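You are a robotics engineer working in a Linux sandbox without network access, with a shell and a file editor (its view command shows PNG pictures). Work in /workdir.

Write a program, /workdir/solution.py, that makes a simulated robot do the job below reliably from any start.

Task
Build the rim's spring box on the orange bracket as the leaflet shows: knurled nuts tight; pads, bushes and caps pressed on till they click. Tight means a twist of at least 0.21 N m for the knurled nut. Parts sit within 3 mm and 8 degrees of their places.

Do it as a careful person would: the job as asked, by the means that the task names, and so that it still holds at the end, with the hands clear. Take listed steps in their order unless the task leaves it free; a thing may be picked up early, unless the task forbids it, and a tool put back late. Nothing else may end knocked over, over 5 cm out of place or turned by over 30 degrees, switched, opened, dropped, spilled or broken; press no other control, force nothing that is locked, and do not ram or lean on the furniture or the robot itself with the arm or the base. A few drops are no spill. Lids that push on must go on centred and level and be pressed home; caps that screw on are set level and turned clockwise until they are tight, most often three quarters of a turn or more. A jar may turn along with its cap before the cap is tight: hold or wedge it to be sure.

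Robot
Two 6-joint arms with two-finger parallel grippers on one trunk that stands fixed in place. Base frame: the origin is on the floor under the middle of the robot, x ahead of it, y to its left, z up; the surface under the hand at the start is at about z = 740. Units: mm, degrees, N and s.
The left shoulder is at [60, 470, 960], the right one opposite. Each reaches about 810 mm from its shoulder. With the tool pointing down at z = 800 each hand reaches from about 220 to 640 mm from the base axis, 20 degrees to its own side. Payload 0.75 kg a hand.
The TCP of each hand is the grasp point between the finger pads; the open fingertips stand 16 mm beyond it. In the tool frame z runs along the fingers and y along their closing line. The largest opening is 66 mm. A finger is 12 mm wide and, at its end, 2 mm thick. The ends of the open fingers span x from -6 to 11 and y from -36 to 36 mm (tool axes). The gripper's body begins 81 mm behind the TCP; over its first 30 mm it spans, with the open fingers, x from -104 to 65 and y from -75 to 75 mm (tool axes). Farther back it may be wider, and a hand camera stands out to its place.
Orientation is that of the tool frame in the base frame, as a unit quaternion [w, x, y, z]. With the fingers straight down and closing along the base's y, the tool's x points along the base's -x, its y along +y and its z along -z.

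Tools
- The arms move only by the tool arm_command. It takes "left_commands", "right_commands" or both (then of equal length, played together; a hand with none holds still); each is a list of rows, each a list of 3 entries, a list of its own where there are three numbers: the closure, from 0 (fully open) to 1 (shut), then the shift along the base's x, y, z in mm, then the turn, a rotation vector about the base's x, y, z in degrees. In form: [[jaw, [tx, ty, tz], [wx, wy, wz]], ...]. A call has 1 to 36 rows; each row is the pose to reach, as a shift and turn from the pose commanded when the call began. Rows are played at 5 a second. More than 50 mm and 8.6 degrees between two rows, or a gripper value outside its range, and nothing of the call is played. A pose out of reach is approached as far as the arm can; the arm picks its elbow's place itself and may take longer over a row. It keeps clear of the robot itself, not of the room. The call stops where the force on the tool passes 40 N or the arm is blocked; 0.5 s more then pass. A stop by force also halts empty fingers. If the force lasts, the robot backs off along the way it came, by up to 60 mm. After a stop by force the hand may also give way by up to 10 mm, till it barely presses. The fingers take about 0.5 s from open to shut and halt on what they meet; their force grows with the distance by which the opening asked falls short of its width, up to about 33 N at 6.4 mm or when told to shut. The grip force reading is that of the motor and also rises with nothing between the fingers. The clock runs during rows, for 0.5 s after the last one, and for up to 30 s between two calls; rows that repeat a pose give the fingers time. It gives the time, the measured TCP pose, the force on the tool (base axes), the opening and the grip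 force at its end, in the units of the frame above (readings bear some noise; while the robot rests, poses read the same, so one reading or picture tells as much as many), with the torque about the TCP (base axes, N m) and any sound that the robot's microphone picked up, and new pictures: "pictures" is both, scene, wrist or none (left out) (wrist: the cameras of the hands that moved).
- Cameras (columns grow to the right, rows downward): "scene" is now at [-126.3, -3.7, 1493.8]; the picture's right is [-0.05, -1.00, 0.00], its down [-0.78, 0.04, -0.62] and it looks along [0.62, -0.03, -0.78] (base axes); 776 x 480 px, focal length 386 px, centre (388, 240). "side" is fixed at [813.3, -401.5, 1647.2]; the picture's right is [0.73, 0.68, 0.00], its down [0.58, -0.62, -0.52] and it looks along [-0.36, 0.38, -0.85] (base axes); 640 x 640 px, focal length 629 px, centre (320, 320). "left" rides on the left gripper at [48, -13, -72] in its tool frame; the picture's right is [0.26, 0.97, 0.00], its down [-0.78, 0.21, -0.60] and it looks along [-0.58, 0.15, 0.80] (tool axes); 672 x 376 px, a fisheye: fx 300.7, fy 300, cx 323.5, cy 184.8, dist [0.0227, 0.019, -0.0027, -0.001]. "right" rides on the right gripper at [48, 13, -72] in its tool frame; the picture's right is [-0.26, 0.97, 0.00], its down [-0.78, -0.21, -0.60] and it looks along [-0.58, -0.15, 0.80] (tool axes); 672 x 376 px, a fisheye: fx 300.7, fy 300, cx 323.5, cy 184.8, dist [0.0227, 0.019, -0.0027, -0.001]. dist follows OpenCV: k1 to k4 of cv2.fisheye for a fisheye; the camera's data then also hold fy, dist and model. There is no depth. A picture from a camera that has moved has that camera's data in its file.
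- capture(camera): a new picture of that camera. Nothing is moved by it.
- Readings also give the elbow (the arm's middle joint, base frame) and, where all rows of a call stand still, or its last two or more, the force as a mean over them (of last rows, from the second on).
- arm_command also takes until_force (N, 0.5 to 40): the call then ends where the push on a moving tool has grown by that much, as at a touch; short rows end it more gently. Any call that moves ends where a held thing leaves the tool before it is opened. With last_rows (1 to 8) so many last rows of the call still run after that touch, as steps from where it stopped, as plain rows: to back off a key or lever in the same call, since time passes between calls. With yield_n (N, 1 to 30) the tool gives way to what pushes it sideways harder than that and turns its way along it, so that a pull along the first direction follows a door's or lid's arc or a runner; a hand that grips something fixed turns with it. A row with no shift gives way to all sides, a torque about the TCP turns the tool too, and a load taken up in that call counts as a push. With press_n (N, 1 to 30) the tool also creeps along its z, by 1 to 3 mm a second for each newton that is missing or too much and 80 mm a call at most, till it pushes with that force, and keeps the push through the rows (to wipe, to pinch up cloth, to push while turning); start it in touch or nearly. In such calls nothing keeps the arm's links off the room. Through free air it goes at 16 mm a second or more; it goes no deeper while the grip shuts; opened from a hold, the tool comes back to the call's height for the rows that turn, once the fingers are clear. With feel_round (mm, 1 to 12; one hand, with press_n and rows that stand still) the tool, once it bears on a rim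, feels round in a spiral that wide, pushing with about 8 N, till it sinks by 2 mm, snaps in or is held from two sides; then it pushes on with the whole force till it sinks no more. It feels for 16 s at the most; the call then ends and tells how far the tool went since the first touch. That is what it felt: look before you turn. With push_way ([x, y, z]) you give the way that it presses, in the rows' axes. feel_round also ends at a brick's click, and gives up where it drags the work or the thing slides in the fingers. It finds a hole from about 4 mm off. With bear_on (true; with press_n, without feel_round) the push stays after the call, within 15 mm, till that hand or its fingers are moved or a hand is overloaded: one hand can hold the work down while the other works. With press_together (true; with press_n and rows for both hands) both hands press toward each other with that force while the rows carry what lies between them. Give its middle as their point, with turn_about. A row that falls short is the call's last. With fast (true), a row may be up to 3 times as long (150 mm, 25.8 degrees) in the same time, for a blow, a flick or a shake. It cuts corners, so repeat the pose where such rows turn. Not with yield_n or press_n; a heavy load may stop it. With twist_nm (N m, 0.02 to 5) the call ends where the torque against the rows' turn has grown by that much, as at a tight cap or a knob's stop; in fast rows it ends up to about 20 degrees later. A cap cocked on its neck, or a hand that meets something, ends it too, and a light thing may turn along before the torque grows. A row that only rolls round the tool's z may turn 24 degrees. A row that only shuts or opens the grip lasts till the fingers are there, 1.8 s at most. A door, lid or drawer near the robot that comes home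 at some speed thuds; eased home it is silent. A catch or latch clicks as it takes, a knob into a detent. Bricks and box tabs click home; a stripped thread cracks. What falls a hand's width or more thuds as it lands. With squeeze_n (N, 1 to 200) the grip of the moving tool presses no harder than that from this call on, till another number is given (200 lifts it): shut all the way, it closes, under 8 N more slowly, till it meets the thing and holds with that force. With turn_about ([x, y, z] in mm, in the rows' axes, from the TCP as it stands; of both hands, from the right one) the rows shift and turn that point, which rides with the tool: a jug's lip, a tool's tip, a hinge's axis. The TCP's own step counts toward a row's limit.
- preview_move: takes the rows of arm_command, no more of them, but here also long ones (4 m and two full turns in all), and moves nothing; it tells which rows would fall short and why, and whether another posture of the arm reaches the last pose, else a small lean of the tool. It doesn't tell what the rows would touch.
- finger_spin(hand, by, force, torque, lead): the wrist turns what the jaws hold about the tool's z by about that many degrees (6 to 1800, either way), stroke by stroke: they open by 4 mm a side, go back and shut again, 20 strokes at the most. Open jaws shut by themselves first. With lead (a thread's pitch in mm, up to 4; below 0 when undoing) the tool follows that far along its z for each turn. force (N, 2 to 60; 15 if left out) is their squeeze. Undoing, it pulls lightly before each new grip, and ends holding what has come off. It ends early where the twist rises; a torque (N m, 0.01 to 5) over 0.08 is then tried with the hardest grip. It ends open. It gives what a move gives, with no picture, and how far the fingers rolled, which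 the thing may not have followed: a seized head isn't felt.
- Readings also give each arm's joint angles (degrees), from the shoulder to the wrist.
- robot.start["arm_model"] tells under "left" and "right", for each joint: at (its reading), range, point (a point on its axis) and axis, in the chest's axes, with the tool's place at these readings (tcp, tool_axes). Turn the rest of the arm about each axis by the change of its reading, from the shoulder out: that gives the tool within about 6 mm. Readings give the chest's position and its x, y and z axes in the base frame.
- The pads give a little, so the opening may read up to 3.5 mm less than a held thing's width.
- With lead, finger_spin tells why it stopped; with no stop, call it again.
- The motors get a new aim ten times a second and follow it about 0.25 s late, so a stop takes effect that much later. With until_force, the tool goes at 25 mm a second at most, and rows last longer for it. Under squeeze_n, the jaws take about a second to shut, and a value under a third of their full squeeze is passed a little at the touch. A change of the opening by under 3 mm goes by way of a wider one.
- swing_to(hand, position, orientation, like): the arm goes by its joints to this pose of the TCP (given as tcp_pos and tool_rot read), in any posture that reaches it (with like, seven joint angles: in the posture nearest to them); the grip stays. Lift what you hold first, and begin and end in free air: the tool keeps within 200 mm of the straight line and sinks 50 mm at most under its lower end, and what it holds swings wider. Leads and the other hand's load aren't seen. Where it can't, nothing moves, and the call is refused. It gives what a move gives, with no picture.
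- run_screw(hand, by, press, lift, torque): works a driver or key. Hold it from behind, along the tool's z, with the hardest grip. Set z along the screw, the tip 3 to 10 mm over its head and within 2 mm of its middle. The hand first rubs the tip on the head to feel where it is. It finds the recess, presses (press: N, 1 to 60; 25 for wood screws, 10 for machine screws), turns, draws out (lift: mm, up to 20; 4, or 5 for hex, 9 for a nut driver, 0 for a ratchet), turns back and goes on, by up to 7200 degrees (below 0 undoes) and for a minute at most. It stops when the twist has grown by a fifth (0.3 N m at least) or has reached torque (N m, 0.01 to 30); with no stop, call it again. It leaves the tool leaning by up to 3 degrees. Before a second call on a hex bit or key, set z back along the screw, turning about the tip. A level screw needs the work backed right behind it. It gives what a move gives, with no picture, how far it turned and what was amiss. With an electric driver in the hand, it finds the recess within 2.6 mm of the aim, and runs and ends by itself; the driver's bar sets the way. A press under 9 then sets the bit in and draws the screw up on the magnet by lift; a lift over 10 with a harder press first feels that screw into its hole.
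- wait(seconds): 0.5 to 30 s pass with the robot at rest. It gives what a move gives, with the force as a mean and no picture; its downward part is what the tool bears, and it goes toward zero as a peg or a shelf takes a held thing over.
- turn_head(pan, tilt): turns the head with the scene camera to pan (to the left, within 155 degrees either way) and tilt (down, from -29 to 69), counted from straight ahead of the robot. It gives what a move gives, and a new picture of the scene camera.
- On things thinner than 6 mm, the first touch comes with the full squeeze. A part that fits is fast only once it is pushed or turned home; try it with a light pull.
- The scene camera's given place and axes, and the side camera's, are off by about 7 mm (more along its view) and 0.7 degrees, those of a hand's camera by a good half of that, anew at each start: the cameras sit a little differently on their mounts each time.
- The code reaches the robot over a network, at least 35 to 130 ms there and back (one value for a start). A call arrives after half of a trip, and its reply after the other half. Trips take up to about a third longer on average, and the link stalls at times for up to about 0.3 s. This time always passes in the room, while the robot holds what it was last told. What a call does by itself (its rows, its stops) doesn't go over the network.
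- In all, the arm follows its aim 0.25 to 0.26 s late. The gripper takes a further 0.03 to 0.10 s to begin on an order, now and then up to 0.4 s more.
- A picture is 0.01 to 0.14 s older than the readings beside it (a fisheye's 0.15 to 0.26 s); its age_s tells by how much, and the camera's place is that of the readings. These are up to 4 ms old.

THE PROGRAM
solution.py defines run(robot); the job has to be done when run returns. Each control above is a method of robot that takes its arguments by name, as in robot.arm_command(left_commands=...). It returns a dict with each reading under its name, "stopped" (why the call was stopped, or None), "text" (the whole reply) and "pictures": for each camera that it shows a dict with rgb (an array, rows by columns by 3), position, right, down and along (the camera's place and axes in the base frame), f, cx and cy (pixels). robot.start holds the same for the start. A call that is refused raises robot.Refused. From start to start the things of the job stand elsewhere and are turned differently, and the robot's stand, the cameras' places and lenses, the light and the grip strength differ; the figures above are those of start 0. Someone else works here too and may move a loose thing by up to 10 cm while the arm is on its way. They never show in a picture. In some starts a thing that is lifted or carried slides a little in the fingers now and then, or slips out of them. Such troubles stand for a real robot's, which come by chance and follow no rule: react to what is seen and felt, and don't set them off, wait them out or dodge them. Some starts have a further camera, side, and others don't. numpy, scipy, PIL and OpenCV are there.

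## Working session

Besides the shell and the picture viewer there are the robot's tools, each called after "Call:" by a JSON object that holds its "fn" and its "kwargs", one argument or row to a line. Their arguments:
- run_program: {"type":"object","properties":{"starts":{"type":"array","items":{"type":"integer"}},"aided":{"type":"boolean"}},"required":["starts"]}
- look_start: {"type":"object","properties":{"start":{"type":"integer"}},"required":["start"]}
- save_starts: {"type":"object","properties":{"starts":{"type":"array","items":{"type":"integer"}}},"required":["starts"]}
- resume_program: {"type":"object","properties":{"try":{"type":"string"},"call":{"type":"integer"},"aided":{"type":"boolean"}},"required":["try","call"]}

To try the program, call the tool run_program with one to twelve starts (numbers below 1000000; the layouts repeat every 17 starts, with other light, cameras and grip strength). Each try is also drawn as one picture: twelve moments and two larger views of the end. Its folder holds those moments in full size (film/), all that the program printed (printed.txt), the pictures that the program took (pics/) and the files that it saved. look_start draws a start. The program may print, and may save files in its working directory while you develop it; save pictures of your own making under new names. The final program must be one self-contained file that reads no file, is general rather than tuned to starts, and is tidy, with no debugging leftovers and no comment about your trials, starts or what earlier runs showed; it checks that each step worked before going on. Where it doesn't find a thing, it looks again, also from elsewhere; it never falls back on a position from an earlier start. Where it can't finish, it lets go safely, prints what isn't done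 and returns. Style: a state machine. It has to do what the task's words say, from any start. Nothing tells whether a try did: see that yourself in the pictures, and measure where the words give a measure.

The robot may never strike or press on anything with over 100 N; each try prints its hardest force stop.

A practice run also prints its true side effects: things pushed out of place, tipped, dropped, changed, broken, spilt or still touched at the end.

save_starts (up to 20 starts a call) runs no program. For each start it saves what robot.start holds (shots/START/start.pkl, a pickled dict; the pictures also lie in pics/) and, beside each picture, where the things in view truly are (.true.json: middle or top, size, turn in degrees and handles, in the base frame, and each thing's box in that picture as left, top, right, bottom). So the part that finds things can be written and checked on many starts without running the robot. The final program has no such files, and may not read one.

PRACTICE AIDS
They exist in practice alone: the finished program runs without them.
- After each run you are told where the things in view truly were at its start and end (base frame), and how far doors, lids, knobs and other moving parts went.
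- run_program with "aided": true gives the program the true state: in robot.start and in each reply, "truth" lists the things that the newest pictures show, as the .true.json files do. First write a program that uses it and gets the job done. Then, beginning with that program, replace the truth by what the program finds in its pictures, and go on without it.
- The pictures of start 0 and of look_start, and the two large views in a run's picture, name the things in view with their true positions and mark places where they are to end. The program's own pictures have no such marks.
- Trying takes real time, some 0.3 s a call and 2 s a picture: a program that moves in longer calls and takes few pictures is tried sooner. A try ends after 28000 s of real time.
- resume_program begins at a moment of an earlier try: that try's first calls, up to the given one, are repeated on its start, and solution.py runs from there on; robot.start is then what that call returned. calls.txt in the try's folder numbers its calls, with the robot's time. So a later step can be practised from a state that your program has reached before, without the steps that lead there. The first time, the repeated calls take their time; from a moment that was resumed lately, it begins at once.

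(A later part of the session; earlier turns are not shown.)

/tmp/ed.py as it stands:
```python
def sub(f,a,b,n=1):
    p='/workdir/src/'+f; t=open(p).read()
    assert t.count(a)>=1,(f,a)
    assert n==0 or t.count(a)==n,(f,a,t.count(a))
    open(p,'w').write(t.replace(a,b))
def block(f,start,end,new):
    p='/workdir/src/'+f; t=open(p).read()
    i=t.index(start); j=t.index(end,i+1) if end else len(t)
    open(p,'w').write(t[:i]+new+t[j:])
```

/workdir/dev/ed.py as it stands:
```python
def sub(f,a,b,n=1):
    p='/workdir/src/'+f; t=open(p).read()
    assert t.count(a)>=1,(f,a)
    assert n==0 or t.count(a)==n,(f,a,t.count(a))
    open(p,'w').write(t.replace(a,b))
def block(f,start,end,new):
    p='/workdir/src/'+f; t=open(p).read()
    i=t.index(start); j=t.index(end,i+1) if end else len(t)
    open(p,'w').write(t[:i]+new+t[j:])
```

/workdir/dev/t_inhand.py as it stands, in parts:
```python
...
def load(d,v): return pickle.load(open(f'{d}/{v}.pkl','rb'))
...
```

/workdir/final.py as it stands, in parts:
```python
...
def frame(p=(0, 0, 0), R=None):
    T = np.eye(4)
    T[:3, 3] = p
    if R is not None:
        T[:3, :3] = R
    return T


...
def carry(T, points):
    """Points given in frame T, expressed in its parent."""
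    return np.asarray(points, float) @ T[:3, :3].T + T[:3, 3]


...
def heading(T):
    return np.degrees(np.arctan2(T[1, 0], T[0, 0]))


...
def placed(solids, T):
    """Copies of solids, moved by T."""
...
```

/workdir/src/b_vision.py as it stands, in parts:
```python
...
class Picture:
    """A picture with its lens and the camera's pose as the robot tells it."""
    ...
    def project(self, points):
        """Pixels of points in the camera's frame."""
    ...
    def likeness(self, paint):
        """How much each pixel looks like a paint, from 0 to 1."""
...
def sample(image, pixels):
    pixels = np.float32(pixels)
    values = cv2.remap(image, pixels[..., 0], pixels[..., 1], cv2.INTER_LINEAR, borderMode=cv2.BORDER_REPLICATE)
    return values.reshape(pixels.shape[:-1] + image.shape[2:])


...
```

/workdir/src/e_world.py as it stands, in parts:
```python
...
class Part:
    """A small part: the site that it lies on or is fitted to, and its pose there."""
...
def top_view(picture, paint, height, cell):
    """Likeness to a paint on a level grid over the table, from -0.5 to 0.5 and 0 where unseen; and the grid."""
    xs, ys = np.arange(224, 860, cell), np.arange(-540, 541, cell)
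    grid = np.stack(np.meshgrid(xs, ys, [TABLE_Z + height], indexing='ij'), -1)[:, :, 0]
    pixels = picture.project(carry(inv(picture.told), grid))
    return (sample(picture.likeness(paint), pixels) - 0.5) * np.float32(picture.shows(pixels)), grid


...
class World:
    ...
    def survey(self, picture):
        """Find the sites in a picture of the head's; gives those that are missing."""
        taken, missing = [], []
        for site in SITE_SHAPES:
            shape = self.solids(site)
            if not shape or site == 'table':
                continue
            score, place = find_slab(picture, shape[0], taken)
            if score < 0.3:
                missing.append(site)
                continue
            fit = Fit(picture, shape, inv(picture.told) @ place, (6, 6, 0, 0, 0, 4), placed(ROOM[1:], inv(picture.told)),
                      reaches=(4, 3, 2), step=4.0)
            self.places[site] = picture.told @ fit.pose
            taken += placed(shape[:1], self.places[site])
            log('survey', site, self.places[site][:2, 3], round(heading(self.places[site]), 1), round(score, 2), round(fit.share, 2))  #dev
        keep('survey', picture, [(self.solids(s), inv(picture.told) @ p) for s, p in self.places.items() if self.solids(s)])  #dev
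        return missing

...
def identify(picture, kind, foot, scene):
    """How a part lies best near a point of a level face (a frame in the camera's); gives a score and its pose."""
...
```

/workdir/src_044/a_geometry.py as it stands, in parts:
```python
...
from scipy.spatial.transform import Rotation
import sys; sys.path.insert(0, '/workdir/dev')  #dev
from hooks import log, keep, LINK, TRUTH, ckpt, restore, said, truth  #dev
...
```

View /workdir/m.png

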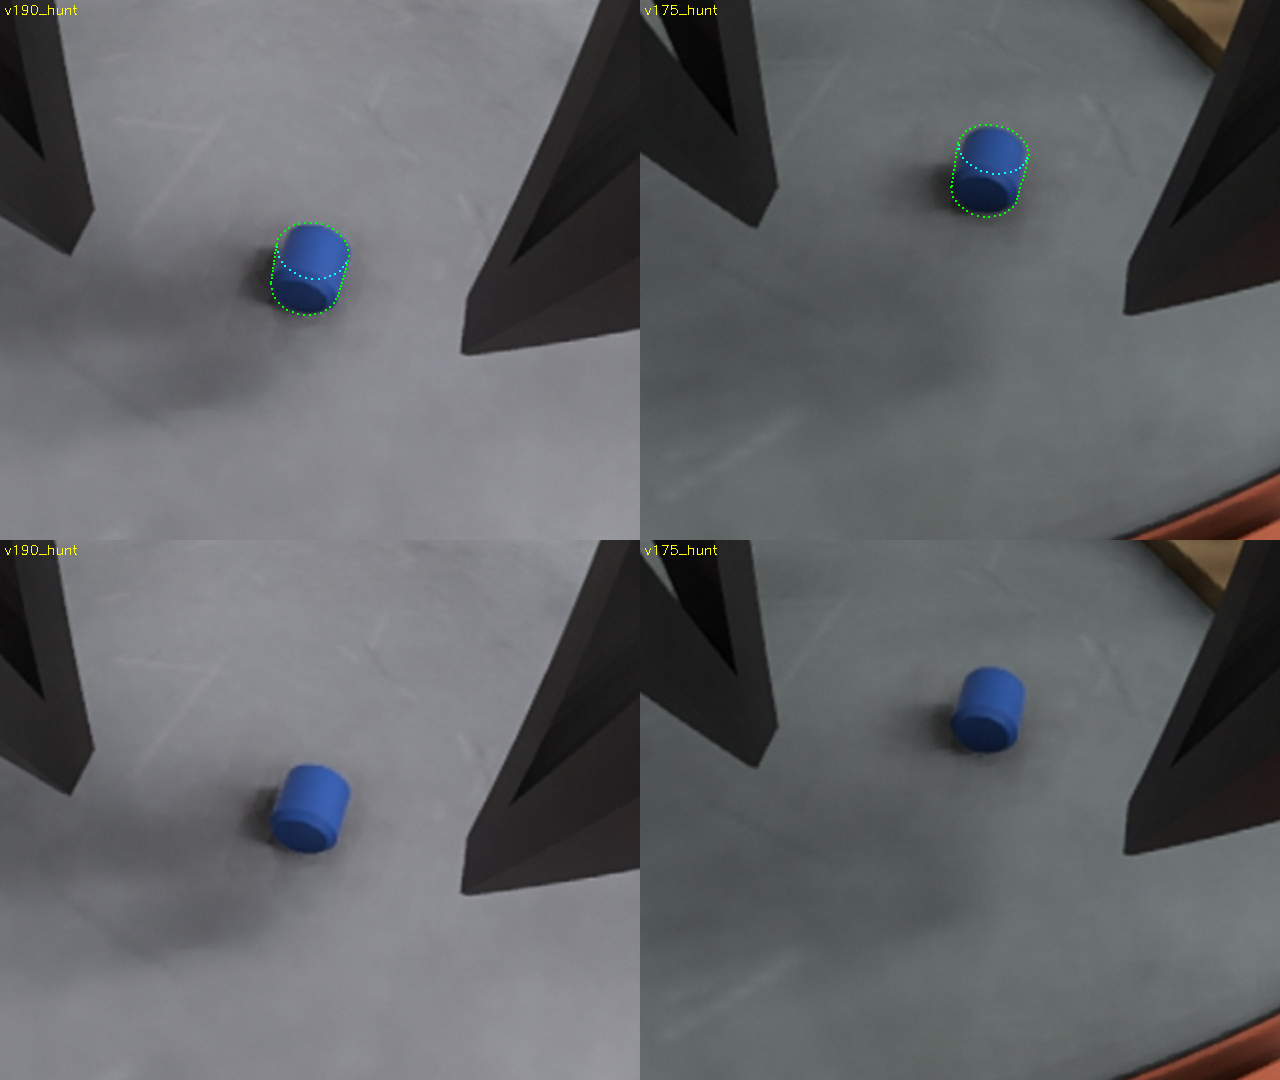

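```bash
cd /workdir; cat > /tmp/t8.py <<'E'
import sys,pickle,glob,re; sys.path.insert(0,'/workdir/src'); sys.path.insert(0,'/workdir/dev')
import os; os.chdir('/tmp'); open('log.txt','w')
from i_machine import *
a=pickle.load(open('/workdir/runs/044_start1/v027_survey.pkl','rb')); p=Picture(a['data'],a['gains'])
v,g=top_view(p,'orange',4,2.)
xs,ys=np.arange(500,150,-1.),np.arange(200,-150,-1.)
g=np.stack(np.meshgrid(xs,ys,[744.],indexing='ij'),-1)[:,:,0]; px=p.project(carry(inv(p.told),g))
im=np.clip(sample(p.rgb,px),0,255).astype(np.uint8); lk=np.repeat((sample(p.likeness('orange'),px)*255).astype(np.uint8)[...,None],3,2)
im=np.ascontiguousarray(np.hstack([im,lk]))
for x in range(200,500,50): cv2.line(im,(0,500-x),(30,500-x),(0,255,0)); cv2.putText(im,str(x),(32,503-x),0,.4,(0,255,0))
cv2.imwrite('/workdir/m.png',im[:,:,::-1])
for f in ('044_start3/v190_hunt','044_start8/v175_hunt'):
    a=pickle.load(open(f'/workdir/runs/{f}.pkl','rb')); p=Picture(a['data'],a['gains'])
    view=a['views']['table']; pose=a['items'][0][1]; foot=carry(inv(view)@pose,8.5*UP)*[1,1,0]
    s,q=identify(p,KINDS['pin cap'],view@frame(foot),a['scene']); print(s,(inv(view)@q)[:3,2:].T)
E
python3 /tmp/t8.py
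```

```text
1.1875054506680085 [[ -0.9   0.5   0. ]
 [509.4   4.2   6.9]]
1.1935538163398263 [[ -0.8   0.5   0. ]
 [503.6  -6.2   6.3]]
```

View /workdir/m.png

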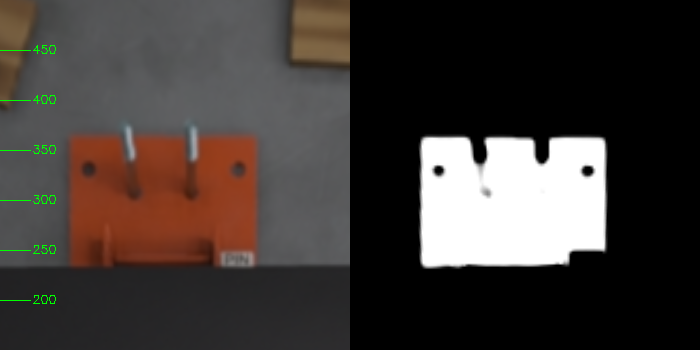

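```bash
cd /workdir; python3 - <<'E'
import sys; sys.path.insert(0,'/workdir/dev')
from ed import *
sub('e_world.py',"np.arange(224, 860, cell)","np.arange(252, 860, cell)")
sub('e_world.py',"""            fit = Fit(picture, shape, inv(picture.told) @ place, (6, 6, 0, 0, 0, 4), placed(ROOM[1:], inv(picture.told)),
                      reaches=(4, 3, 2), step=4.0)""","""            fit = Fit(picture, shape, inv(picture.told) @ place, (6, 6, 0, 0, 0, 4), platform, (4, 3, 2), step=4.0)""")
sub('e_world.py',"""        taken, missing = [], []
""","""        taken, missing, platform = [], [], placed(ROOM[1:], inv(picture.told) @ frame((20, 0, 0)))
""")
E
cat > dev/t_survey.py <<'E'
import sys,pickle,glob,re; sys.path.insert(0,'/workdir/src'); sys.path.insert(0,'/workdir/dev')
import os; os.chdir('/tmp'); open('log.txt','w')
from i_machine import *
for s in range(12):
  d=f'/workdir/runs/{sys.argv[1]}_start{s}/'; out=[]
  fs=sorted(glob.glob(d+'v*_survey.pkl'))
  for f in fs[:3]+fs[-2:]:
    a=pickle.load(open(f,'rb')); p=Picture(a['data'],a['gains'])
    w=object.__new__(World); w.places={'table':frame(TABLE_Z*UP)}; w.parts=[Part(name, kind.tray, slot) for name, kind in KINDS.items() for slot in kind.slots]
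    miss=w.survey(p); tr=a['truth']; tr=tr.get('things',tr) if isinstance(tr,dict) else tr
    b=[t for t in tr if t['name']=='rim bracket'][0]
    out.append(f"{b['centre'][0]:.0f}:{(w.places['bracket'][:2,3]-b['centre'][:2]).round().astype(int)}{heading(w.places['bracket'])-b['yaw']-90:+.0f}")
  print(s,' '.join(out))
E
python3 dev/t_survey.py 044
```

```text
0 587:[14  8]-0 341:[8 6]+0 288:[11  7]-0 289:[11  7]+1 308:[11  5]+0
1 576:[20  8]+0 269:[17  5]-0 275:[18  5]+0 262:[18  5]+1 269:[17  5]+0
2 532:[  4 -12]-1 293:[  2 -10]-0 293:[  2 -10]-1 308:[  2 -12]-1 308:[  2 -12]-1
3 578:[0 6]-1 466:[3 5]-0 383:[5 5]-1 317:[4 5]-0 317:[4 5]-0
4 609:[ -4 -11]-1 473:[ -5 -10]-0 306:[-5 -7]-1 316:[-2 -8]-1 316:[-2 -8]-1
5 567:[4 5]-0 291:[3 4]+0 290:[4 4]+0 312:[3 4]+0 313:[4 4]-1
6 529:[12  2]-1 333:[9 3]-1 294:[10  4]-1 292:[10  4]-2 310:[9 3]-1
7 596:[-16   6]+0 320:[-15   5]+0 317:[-14   4]+1 330:[-14   4]+0 330:[-14   4]+0
8 533:[1 3]+1 294:[3 3]+0 296:[3 3]+0 319:[3 3]-0 319:[3 3]-0
9 550:[12  8]+1 287:[10  4]+1 286:[10  4]+1 305:[12  4]-0 305:[12  4]+0
10 619:[-16  -6]-0 332:[-9 -7]-1 304:[-10  -7]+1 303:[-11  -7]+0 324:[-10  -7]+0
11 541:[ 2 -6]-0 300:[ 3 -6]-0 299:[ 3 -5]-1 299:[ 3 -5]-1 315:[ 3 -6]-0
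```

```bash
cd /workdir; ls; cat solution.py; wc -l src/*
```

```text
L
S
build.py
dev
final.py
lay.py
m.png
m1.png
m2.png
mont.py
pics
runs
shots
solution.py
src
src_043
src_044
start0
import sys; sys.path.insert(0,'/workdir/src')
from i_machine import *
      0 src/__pycache__
    245 src/a_geometry.py
    215 src/b_vision.py
    200 src/c_kit.py
    372 src/d_arm.py
    221 src/e_world.py
    180 src/f_plans.py
    442 src/g_job.py
    310 src/h_steps.py
      7 src/head.txt
    253 src/i_machine.py
   2445 total
```

```bash
cd /workdir; cat src/i_machine.py
```

```text
from h_steps import *  #dev
import traceback, time  #dev

# ----------------------------------------------------------------------------
# The state machine
# ----------------------------------------------------------------------------

State = Enum('State', 'START SURVEY NEXT BRING FETCH REGRASP FIT FIX SECURE CHECK RECOVER SEARCH FINISH DONE')
MOST_SETBACKS = 9


class Attempt:
    """How the present step has gone so far."""

    def __init__(self):
        self.part = None
        self.seat = None            # the entry, turned to suit the hand, once the part has been brought there
        self.last_place = None
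        self.maybe_seated = self.on_seat = self.searched = False
        self.setbacks = self.drags = self.checks = 0


class Assembly:
    """Works through the leaflet. Each state is a method that gives the next state."""

    def __init__(self, robot):
        self.job = Job(robot)
        self.world = self.job.world
        self.steps = leaflet()
        self.now = Attempt()
        self.spots = {}
        self.calibrated = False
        self.doubtful = []

    @property
    def step(self):
        return self.steps[0]

    @property
    def hand(self):
        return self.job.hands[self.step.side]

    def run(self, state=State.START):
        trouble = None
        while state is not State.DONE:
            log('====', state.name, self.steps[0].name if self.steps else '')  #dev
            try:
                state = getattr(self, state.name.lower())()
            except (Trouble, ValueError, LookupError, cv2.error) as error:
                log('TROUBLE', error if isinstance(error, Trouble) else traceback.format_exc())  #dev
                trouble = error
                self.now.setbacks += 1
                self.now.maybe_seated &= not (state is State.SECURE and isinstance(error, Missing))
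                given_up = self.now.setbacks > MOST_SETBACKS or not self.steps
                state = State.DONE if state is State.FINISH else State.FINISH if given_up else State.RECOVER
        if self.doubtful:
            print('Fitted, but not seen to be home:', ', '.join(self.doubtful))
        if self.steps:
            print(f'Not done, since {trouble}:', ', '.join(step.name for step in self.steps))
        log('END cpu', round(time.process_time()))  #dev

    def start(self):
        for hand in self.job.hands.values():
            hand.opening = FULL_OPENING
            hand.park()
        for hand in self.job.hands.values():
            hand.calibrate()
        self.calibrated = True
        return State.SURVEY

    def survey(self):
        self.job.survey()
        return State.NEXT

    def next(self):
        """See that the bracket stands where the step is done, and choose the part."""
        ckpt(self, 19 - len(self.steps))  #dev
        if not self.steps:
            return State.FINISH

        spot = self.spots.setdefault(self.step.spot, free_spot(self.world, self.step.spot))

        def astray(place):
            miss = place[:2, 3] - spot[:2]
            if not self.world.part('rocker').fitted:
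                return length(miss) > 10 or abs(heading(place)) > 5
            return length(miss) > 25 or miss @ unit(spot[:2] - SHOULDERS['right'][:2]) > 15 or abs(heading(place)) > 10

        if self.now.drags < 4:
            if any(map(astray, self.job.bracket_places())):
                return State.SURVEY
            if astray(self.world.places['bracket']):
                return State.BRING
        self.now.part = self.now.part or self.world.part(self.step.name)
        return State.FETCH if self.now.part.site else State.SEARCH

    def bring(self):
        self.now.drags += 1
        for hand in self.job.hands.values():
            hand.park()
        self.job.drag(self.spots[self.step.spot])
        return State.SURVEY

    def fetch(self):
        job, step, now, hand, part = self.job, self.step, self.now, self.hand, self.now.part
        now.seat, now.maybe_seated = None, now.on_seat
        step.prepare(job, hand, part)
        job.get_bearing(hand, part.site, carry(part.pose @ part.kind.holds[0][0], TIP))
        hold, pose, cost = choose_hold(self.world, hand, part, part.kind.holds, step.entry, step.rise)
        log('hold', part.name, 'tool', rotvec((pose @ hold)[:3, :3] @ pointing(0).T), round(cost, 0))  #dev
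        if cost > (BEARABLE_COST if part.strayed else 2 * BEARABLE_COST):
            return State.REGRASP
        part.pose = pose
        job.pick(hand, part, hold)
        if now.on_seat:
            now.seat = frame(step.seat[:3, 3], pose[:3, :3])
            return State.FIX
        step.lift(job, hand)
        return State.FIT

    def regrasp(self):
        """Lay a part that cannot be taken to its seat as it lies in a handier place or attitude."""
        job, step, part = self.job, self.step, self.now.part
        self.now.setbacks += 1
        for hand in job.hands.values():
            job.come_clear(hand)
            hand.park()
        if not part.kind.is_round or self.now.setbacks > MOST_SETBACKS:
            raise Trouble(f'the {part.name} is out of reach')

        def onward(pose):
            return choose_hold(self.world, self.hand, Part(part.name, 'table', pose), part.kind.holds, step.entry, step.rise)[2]

        hand, hold, berth, last_hold = plan_regrasp(self.world, list(job.hands.values()), part, onward)
        part.pose = best_approach(self.world, hand, part.site, part, part.pose, hold)[0]
        job.pick(hand, part, hold)
        hand.rise(30)
        job.lay_down(hand, [berth], last_hold)
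        self.now.last_place = berth[:3, 3]
        return State.SEARCH

    def fit(self):
        job, step, now = self.job, self.step, self.now
        step.steady(job)
        job.link.clicked, now.maybe_seated = False, True
        now.seat = job.carry_to(self.hand, step.entry, step.rise)
        job.engage(self.hand, now.seat, step.rise, step.nose)
        return State.FIX

    def fix(self):
        self.step.fix(self.job, self.hand, self.now.seat)
        self.now.on_seat = True
        return State.SECURE

    def secure(self):
        self.step.secure(self.job, self.hand, self.now.part)
        return State.CHECK

    def check(self):
        """Look whether the part sits on its seat, and go on to the next step if it does."""
        step, now = self.step, self.now
        now.checks += 1
        self.hand.rise()
        off = self.job.inspect(self.hand, now.part, step.seat, (-6, 6))
        if off is None and not now.searched:
            raise Missing(f'the {step.name} is not on its seat')
        if off is None or off * np.sign(step.rise) > step.leeway:
            log('CHECK DOUBTS', step.name, off)  #dev
            if off is not None and now.checks < 4:
                return self.mend(off)
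            self.doubtful.append(step.name)
        now.part.site, now.part.pose, now.part.fitted = 'bracket', step.seat, True
        self.job.link.clicked = False
        self.steps.pop(0)
        self.now = Attempt()
        return State.NEXT

    def mend(self, off):
        """The state in which a part that stands so far off its seat is dealt with."""
        part, self.now.on_seat = self.now.part, True
        part.site, part.pose = 'bracket', self.step.seat @ frame(off * UP)
        return State.FETCH if self.step.needs_taking(self.job, off) else State.SECURE

    def recover(self):
        """After a setback: try again with a part that is still held, else get the hands clear and search."""
        job, step, now, part = self.job, self.step, self.now, self.now.part
        ckpt(self, f'trouble{job.link.calls}')  #dev
        for hand in job.hands.values():
            keep('trouble_' + hand.side, hand.photograph(), []) if not hand.parked else 0  #dev
            hand.relax()
            if hand.load:
                now.last_place = hand.pose[:3, 3] * [1, 1, 0]
                if not hand.holding:
                    part.site = hand.load = None
                elif job.link.clicked and now.seat is not None:
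                    return State.FIX
                else:
                    if now.seat is not None:
                        job.withdraw(hand, now.seat, step.rise)
                    now.on_seat = False
                    if hand is self.hand and (now.setbacks % 2 or not part.kind.is_round):
                        return State.FIT
                    job.lay_down(hand, berths(self.world, part))
                    now.maybe_seated = False
        if part and part.site:
            now.last_place = self.world.on_table(part.site, part.pose, part)
        for hand in job.hands.values():
            job.come_clear(hand)
        return State.SEARCH if part else State.SURVEY if self.calibrated else State.START

    def search(self):
        """Find the step's part again: on its seat, if it has been there, or wherever it has got to."""
        job, step, now, hand, part = self.job, self.step, self.now, self.hand, self.now.part
        if part.site not in (None, 'rocker') and not (now.maybe_seated or part.strayed) and job.still_there(part):
            return State.NEXT
        was_on_seat, now.on_seat, part.site = now.on_seat, False, None
        if now.maybe_seated:
            hand.opening = FULL_OPENING
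            job.other(hand).park()
            hand.travel(job.viewpoint(hand, 'bracket', step.seat[:3, 3], 85))
            now.maybe_seated = now.setbacks < 6
            off = job.inspect(hand, part, step.seat, step.span)
            if off is not None:
                now.maybe_seated = True
                return self.mend(off)
        if part.name == 'rocker':
            part.site, part.pose = 'rocker', frame()
            return State.SURVEY
        if job.hunt(part, now.last_place):
            return State.NEXT
        if not was_on_seat:
            raise Missing(f'the {part.name} is nowhere to be seen')
        now.searched = now.maybe_seated = True
        job.get_bearing(hand, 'bracket', step.seat[:3, 3])
        return self.mend(0.0)

    def finish(self):
        """Put down what is still held, and bring the hands clear."""
        for hand in self.job.hands.values():
            hand.relax()
            if hand.holding:
                if self.now.seat is not None:
                    self.job.withdraw(hand, self.now.seat, self.step.rise)
                self.job.lay_down(hand, berths(self.world, hand.load))
            hand.load = None
            self.job.come_clear(hand)
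            hand.park()
        keep('end', self.world.head_picture(0, 48), [])  #dev
        return State.DONE


def run(robot):
    Assembly(robot).run()
```

```bash
cd /workdir; cat src/h_steps.py
```

```text
from g_job import *  #dev

# ----------------------------------------------------------------------------
# The leaflet's steps
# ----------------------------------------------------------------------------

# Where the bracket is worked on (x, y, heading): within the left hand's upright reach, then within both hands'.
LEFT_SPOT = (300.0, 43.0, 0.0)
WORK_SPOT = (312.0, -13.0, 0.0)
PIN_SEAT = frame((HINGE[0], -66.0, 31.3), TO_LEFT)
# The twist to be read at a tight nut: what is asked for, with room for the wrist's own friction.
TIGHT_NM = 0.35


class Step:
    """A part that is let down over a stud.

    seat is its place on the bracket, and leeway by how much it may seem to stand off it. The hand
    aims at entry, which may be some mm short of the seat. rise is how far along its axis the part
    stands from entry as it enters, with the point nose mm from its origin. Where the part hides
    the bracket, the open hand first has a look from the rehearsal pose.
    """

    spot, short, nose, rehearsal, leeway = WORK_SPOT, 0.0, 0.0, None, 3.0

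    def __init__(self, name, side, seat, rise=None):
        self.name, self.side, self.seat, self.entry = name, side, seat, seat @ frame(self.short * UP)
        self.rise = STUD_TOP - self.entry[2, 3] if rise is None else rise
        self.span = (-3, self.rise + self.short)

    def prepare(self, job, hand, part):
        """What has to be done before the part is taken."""
        job.other(hand).park()
        if self.rehearsal is not None:
            job.rehearse(hand, self.rehearsal)

    def lift(self, job, hand):
        hand.move(shifted(hand.pose, 30 * UP), pace=6)

    def steady(self, job):
        """What the other hand has to do while the part is fitted."""

    def fix(self, job, hand, seat):
        """Bring the part, which has entered, to its seat, and let go of it."""
        job.slide(hand, seat, -2)
        job.let_go(hand, seat)

    def secure(self, job, hand, part):
        """What is left to do once the part has been let go."""

    def needs_taking(self, job, off):
        """Whether a part that stands so far off its seat has to be taken in the fingers again."""
        return off > self.leeway


class RockerStep(Step):
    def lift(self, job, hand):
        job.tow(hand)


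class SnapStep(Step):
    """A part that is pressed on till it clicks."""

    def __init__(self, name, side, seat, rise, spot=WORK_SPOT):
        super().__init__(name, side, seat, rise)
        self.spot = spot

    def fix(self, job, hand, seat):
        if not job.link.clicked:
            job.slide(hand, seat, -2)
        for _ in range(9):
            if job.link.clicked or job.push(hand, seat, self.rise, 5) > 30:
                break
        if not job.link.clicked:
            raise Trouble(f'the {self.name} does not click')
        job.let_go(hand, seat)

    def needs_taking(self, job, off):
        return not job.link.clicked


class LooseStep(Step):
    """A part that is let go just short of its seat, and is got home without being taken again."""

    def fix(self, job, hand, seat):
        job.slide(hand, seat, 0)
        job.let_go(hand, self.seat)

    def needs_taking(self, job, off):
        return False

    def over_stud(self, job, hand, height, roll, point=TIP):
        """The upright tool's pose with a point of it on the stud's axis, rolled from facing outward."""
        bearing = job.world.bearing(hand, 'bracket')
        roll += outward(hand.side, carry(bearing.place, self.seat[:3, 3])) - heading(bearing.place)
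        return bearing.read(tool_at((*self.seat[:2, 3], height), pointing(roll), point))


class StackStep(LooseStep):
    """A part of the spring's stack, which is shaken down by pinching if it stands high."""

    short, pinches = 5.0, 0

    def pinch(self, job, hand):
        """Pinch the spring crosswise, with the keeper if that is on, so that each drops into the part below."""
        self.pinches += 1
        hand.opening = 42
        for roll in ((-90, 0) if self.pinches % 2 else (45, -45)):
            tool = self.over_stud(job, hand, 65, roll)
            hand.move(shifted(tool, 14 * UP), tool, pace=6)
            hand.settle(tool, 1.2, 1.5)
            hand.jaws(0, rows=5, squeeze_n=30)
            log('pinch gap', hand.gap, job.world.bearing(hand, 'bracket').local(hand.pose)[:3, 3])  #dev
            hand.jaws(42, squeeze_n=200)
        hand.rise(8)

    def secure(self, job, hand, part):
        if part.pose[2, 3] > self.seat[2, 3] + self.leeway:
            self.pinch(job, hand)


class SpringStep(StackStep):
    short = 0.0

    def fix(self, job, hand, seat):
        """The spring has much play on its stud, so it is lined up once more over the rim of its cup."""
        for _ in range(2):
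            job.slide(hand, seat, CUP_RIM + 10)
            job.line_up(hand, seat, CUP_RIM, 0.0)
            hand.dip(job.off_seat(hand, seat)[2, 3] - 1, hand.load.pose[:3, 3])
            log('NEST dip', job.off_seat(hand, seat)[:3, 3], hand.reading('force'))  #dev
            if job.off_seat(hand, seat)[2, 3] < CUP_RIM - 2:
                break
        job.let_go(hand, self.seat, room=12)


class KeeperStep(StackStep):
    short, leeway = 4.0, 2.4

    def secure(self, job, hand, part):
        self.pinch(job, hand)


class NutStep(LooseStep):
    short, leeway = 9.0, 5.0

    def grip(self, job, hand):
        """Roll the open hand back and shut it on the nut."""
        job.look(hand, 'bracket', 8)
        hand.roll(-155)
        bearing, point = job.world.bearing(hand, 'bracket'), TIP_ON_AXIS + (1.6, 0, 0)
        level = pointing(heading(bearing.local(hand.pose)) + 180)
        hand.settle(bearing.read(tool_at(self.seat[:3, 3] + 4.5 * UP, level, point)), 1.1, 2.5, point)
        hand.jaws(0, rows=5, squeeze_n=200)
        log('nut gap', hand.gap, carry(bearing.local(hand.pose), point))  #dev
        if hand.gap < 22:
            raise Missing('the nut is not on its stud')

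    def run_down(self, job, hand):
        """Turn the nut down its thread, stroke by stroke, till it stops; it is then still held."""
        hand.rise()
        hand.opening = 44
        hand.true_up()
        hand.travel(self.over_stud(job, hand, STUD_TOP + 12, 0, TIP_ON_AXIS))
        for stroke in range(14):
            self.grip(job, hand)
            for _ in range(3 * (stroke < 2)):
                if hand.push(-UP, 4) > 5:
                    break
            if hand.roll(115, 10, twist_nm=0.17):
                return
            if stroke < 2:
                hand.relax()
            hand.jaws(44)
        raise Trouble('the nut does not come to its seat')

    def tighten(self, hand):
        """Turn on by small steps till the twist is enough, and let go; gives whether it is."""
        torques, end = [0.0], min(hand.command[5] + 75, 170)
        while hand.command[5] < end and torques[-1] < TIGHT_NM:
            hand.roll(hand.command[5] + (4.0 if torques[-1] < 0.2 else 2.0))
            torques.append(-hand.pose[:3, 2] @ hand.reading('torque'))
        log('TORQUE', np.round(torques, 2).tolist(), truth('nut'))  #dev
        hand.jaws(44)
        return np.mean(torques[-2:]) > 0.85 * TIGHT_NM

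    def secure(self, job, hand, part):
        for _ in range(4):
            self.run_down(job, hand)
            if self.tighten(hand):
                return
        raise Trouble('the nut does not get tight')


class PinPusher:
    """The right hand, as it pushes the pin's head against its lug with its fingertips."""

    opening = 7.0

    def __init__(self, job):
        self.job, self.hand, self.pin = job, job.hands['right'], job.world.part('pin')
        self.bearing = job.world.bearing(self.hand, 'bracket')

    def behind(self, off):
        """The tool's pose with the fingertips so far along the pin's axis from the seated head."""
        return tool_at(carry(PIN_SEAT, (0, 1.5, off)), pointing(90, 25), TIP_CORNER)

    def tips(self):
        """Where the fingertips are, from the middle of the seated head."""
        return carry(inv(PIN_SEAT) @ self.bearing.local(self.hand.pose), TIP_CORNER)

    def come_behind(self):
        off = (inv(PIN_SEAT) @ self.pin.pose)[2, 3]
        self.job.rehearse(self.hand, shifted(self.behind(off - 15), 18 * UP))
        seen = self.job.inspect(self.hand, self.pin, PIN_SEAT, (-90, 3))
        start = self.bearing.read(self.behind(min(off if seen is None else seen, 0) - 12))
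        self.hand.move(shifted(start, 20 * UP))
        self.hand.jaws(self.opening)
        self.hand.move(start, pace=5, learn=0.7)
        self.hand.settle(start, 1.5, 2.0, TIP_CORNER)

    def push_home(self):
        """Push till the head stops, and stay there."""
        for _ in range(3):
            if self.hand.gap > self.opening + 3 or length(self.tips()) > 20:
                self.come_behind()
            self.job.look(self.hand, 'bracket', 8)
            while self.tips()[2] < -1.2 and length(self.tips()[:2]) < 8:
                before = self.tips()[2]
                self.hand.move(self.bearing.read(self.behind(min(before + 18, 1.0))), pace=4, learn=0)
                self.job.look(self.hand, 'bracket', 8)
                log('push pin', self.tips(), self.hand.reading('force'), truth('pin'))  #dev
                if self.tips()[2] - before < min(-0.4 * before, 6):
                    break
            if abs(self.tips()[2]) < 3 and length(self.tips()[:2]) < 8:
                self.pin.pose = PIN_SEAT
                return
            self.leave()
        raise Trouble('the pin does not go home')

    def leave(self):
        self.hand.relax()
        self.hand.move(self.hand.pose @ frame((6, 0, -22)), pace=6)
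        self.hand.jaws(FULL_OPENING)


class PinStep(LooseStep):
    """The pin goes in by its shank as far as the fingers can follow, and is pushed the rest of the way."""

    nose, rehearsal, leeway = 135.5, tool_at((-50, -135, 45), pointing(90, 10)), 3.5

    def __init__(self):
        super().__init__('pin', 'right', PIN_SEAT, -52)
        self.entry, self.span = frame((HINGE[0], -137.5, HINGE[2]), TO_LEFT), (-90, 3)

    def fix(self, job, hand, seat):
        job.slide(hand, seat, 0)
        job.view(hand, 4, 2)
        job.let_go(hand, seat @ frame(job.off_seat(hand, seat)[2, 3] * UP))
        hand.rise(25)

    def secure(self, job, hand, part):
        pusher = PinPusher(job)
        pusher.push_home()
        pusher.leave()


class PinCapStep(SnapStep):
    """The right hand passes the cap over by way of the table, and backs the pin while the left one presses."""

    rehearsal, leeway = tool_at((-50, 90, 45), pointing(-90, 28)), 4.0

    def __init__(self):
        super().__init__('pin cap', 'left', frame((HINGE[0], 59.0, 31.0), TO_LEFT), 9)
        self.entry = shifted(self.seat, 0.9 * UP)

    def prepare(self, job, hand, part):
        world, right = job.world, job.other(hand)
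        if part.site == 'rack' and not part.strayed:
            hand.park()
            job.get_bearing(right, 'rack', part.pose[:3, 3])
            hold, part.pose, _ = choose_hold(world, right, part, CAP_END_HOLDS)
            job.pick(right, part, hold)
            right.rise(20)
            job.lay_down(right, [world.seen_from('table', 'bracket') @ frame((135, -10, 9), rot(z=30) @ TO_LEFT)])
        self.steady(job)
        job.rehearse(hand, self.rehearsal)

    def steady(self, job):
        PinPusher(job).push_home()

    def secure(self, job, hand, part):
        hand.rise(25)
        self.steady(job)
        PinPusher(job).leave()


def leaflet():
    def on(places, height):
        return [frame((x, y, height)) for x, y in places]

    return ([SnapStep('bush', 'left', seat, 4, LEFT_SPOT) for seat in on(CORNER_HOLES, 0)]
            + [SnapStep('pad', 'left', seat, 8, LEFT_SPOT) for seat in on(PEGS, 4)]
            + [RockerStep('rocker', 'left', frame(ROCKER_SEAT * UP)), PinStep(), PinCapStep()]
            + [Step('cup', 'left', seat) for seat in on(STUDS, 24.5)]
            + [SpringStep('spring', 'right', seat) for seat in on(STUDS, 28.5)]
            + [KeeperStep('keeper', 'right', seat) for seat in on(STUDS, 68.5)]
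            + [StackStep('washer', 'right', seat) for seat in on(STUDS, 81.5)]
            + [NutStep('nut', 'right', seat) for seat in on(STUDS, 83.5)]
            + [SnapStep('thread cap', 'right', seat, 12) for seat in on(STUDS, 96.0)])
```

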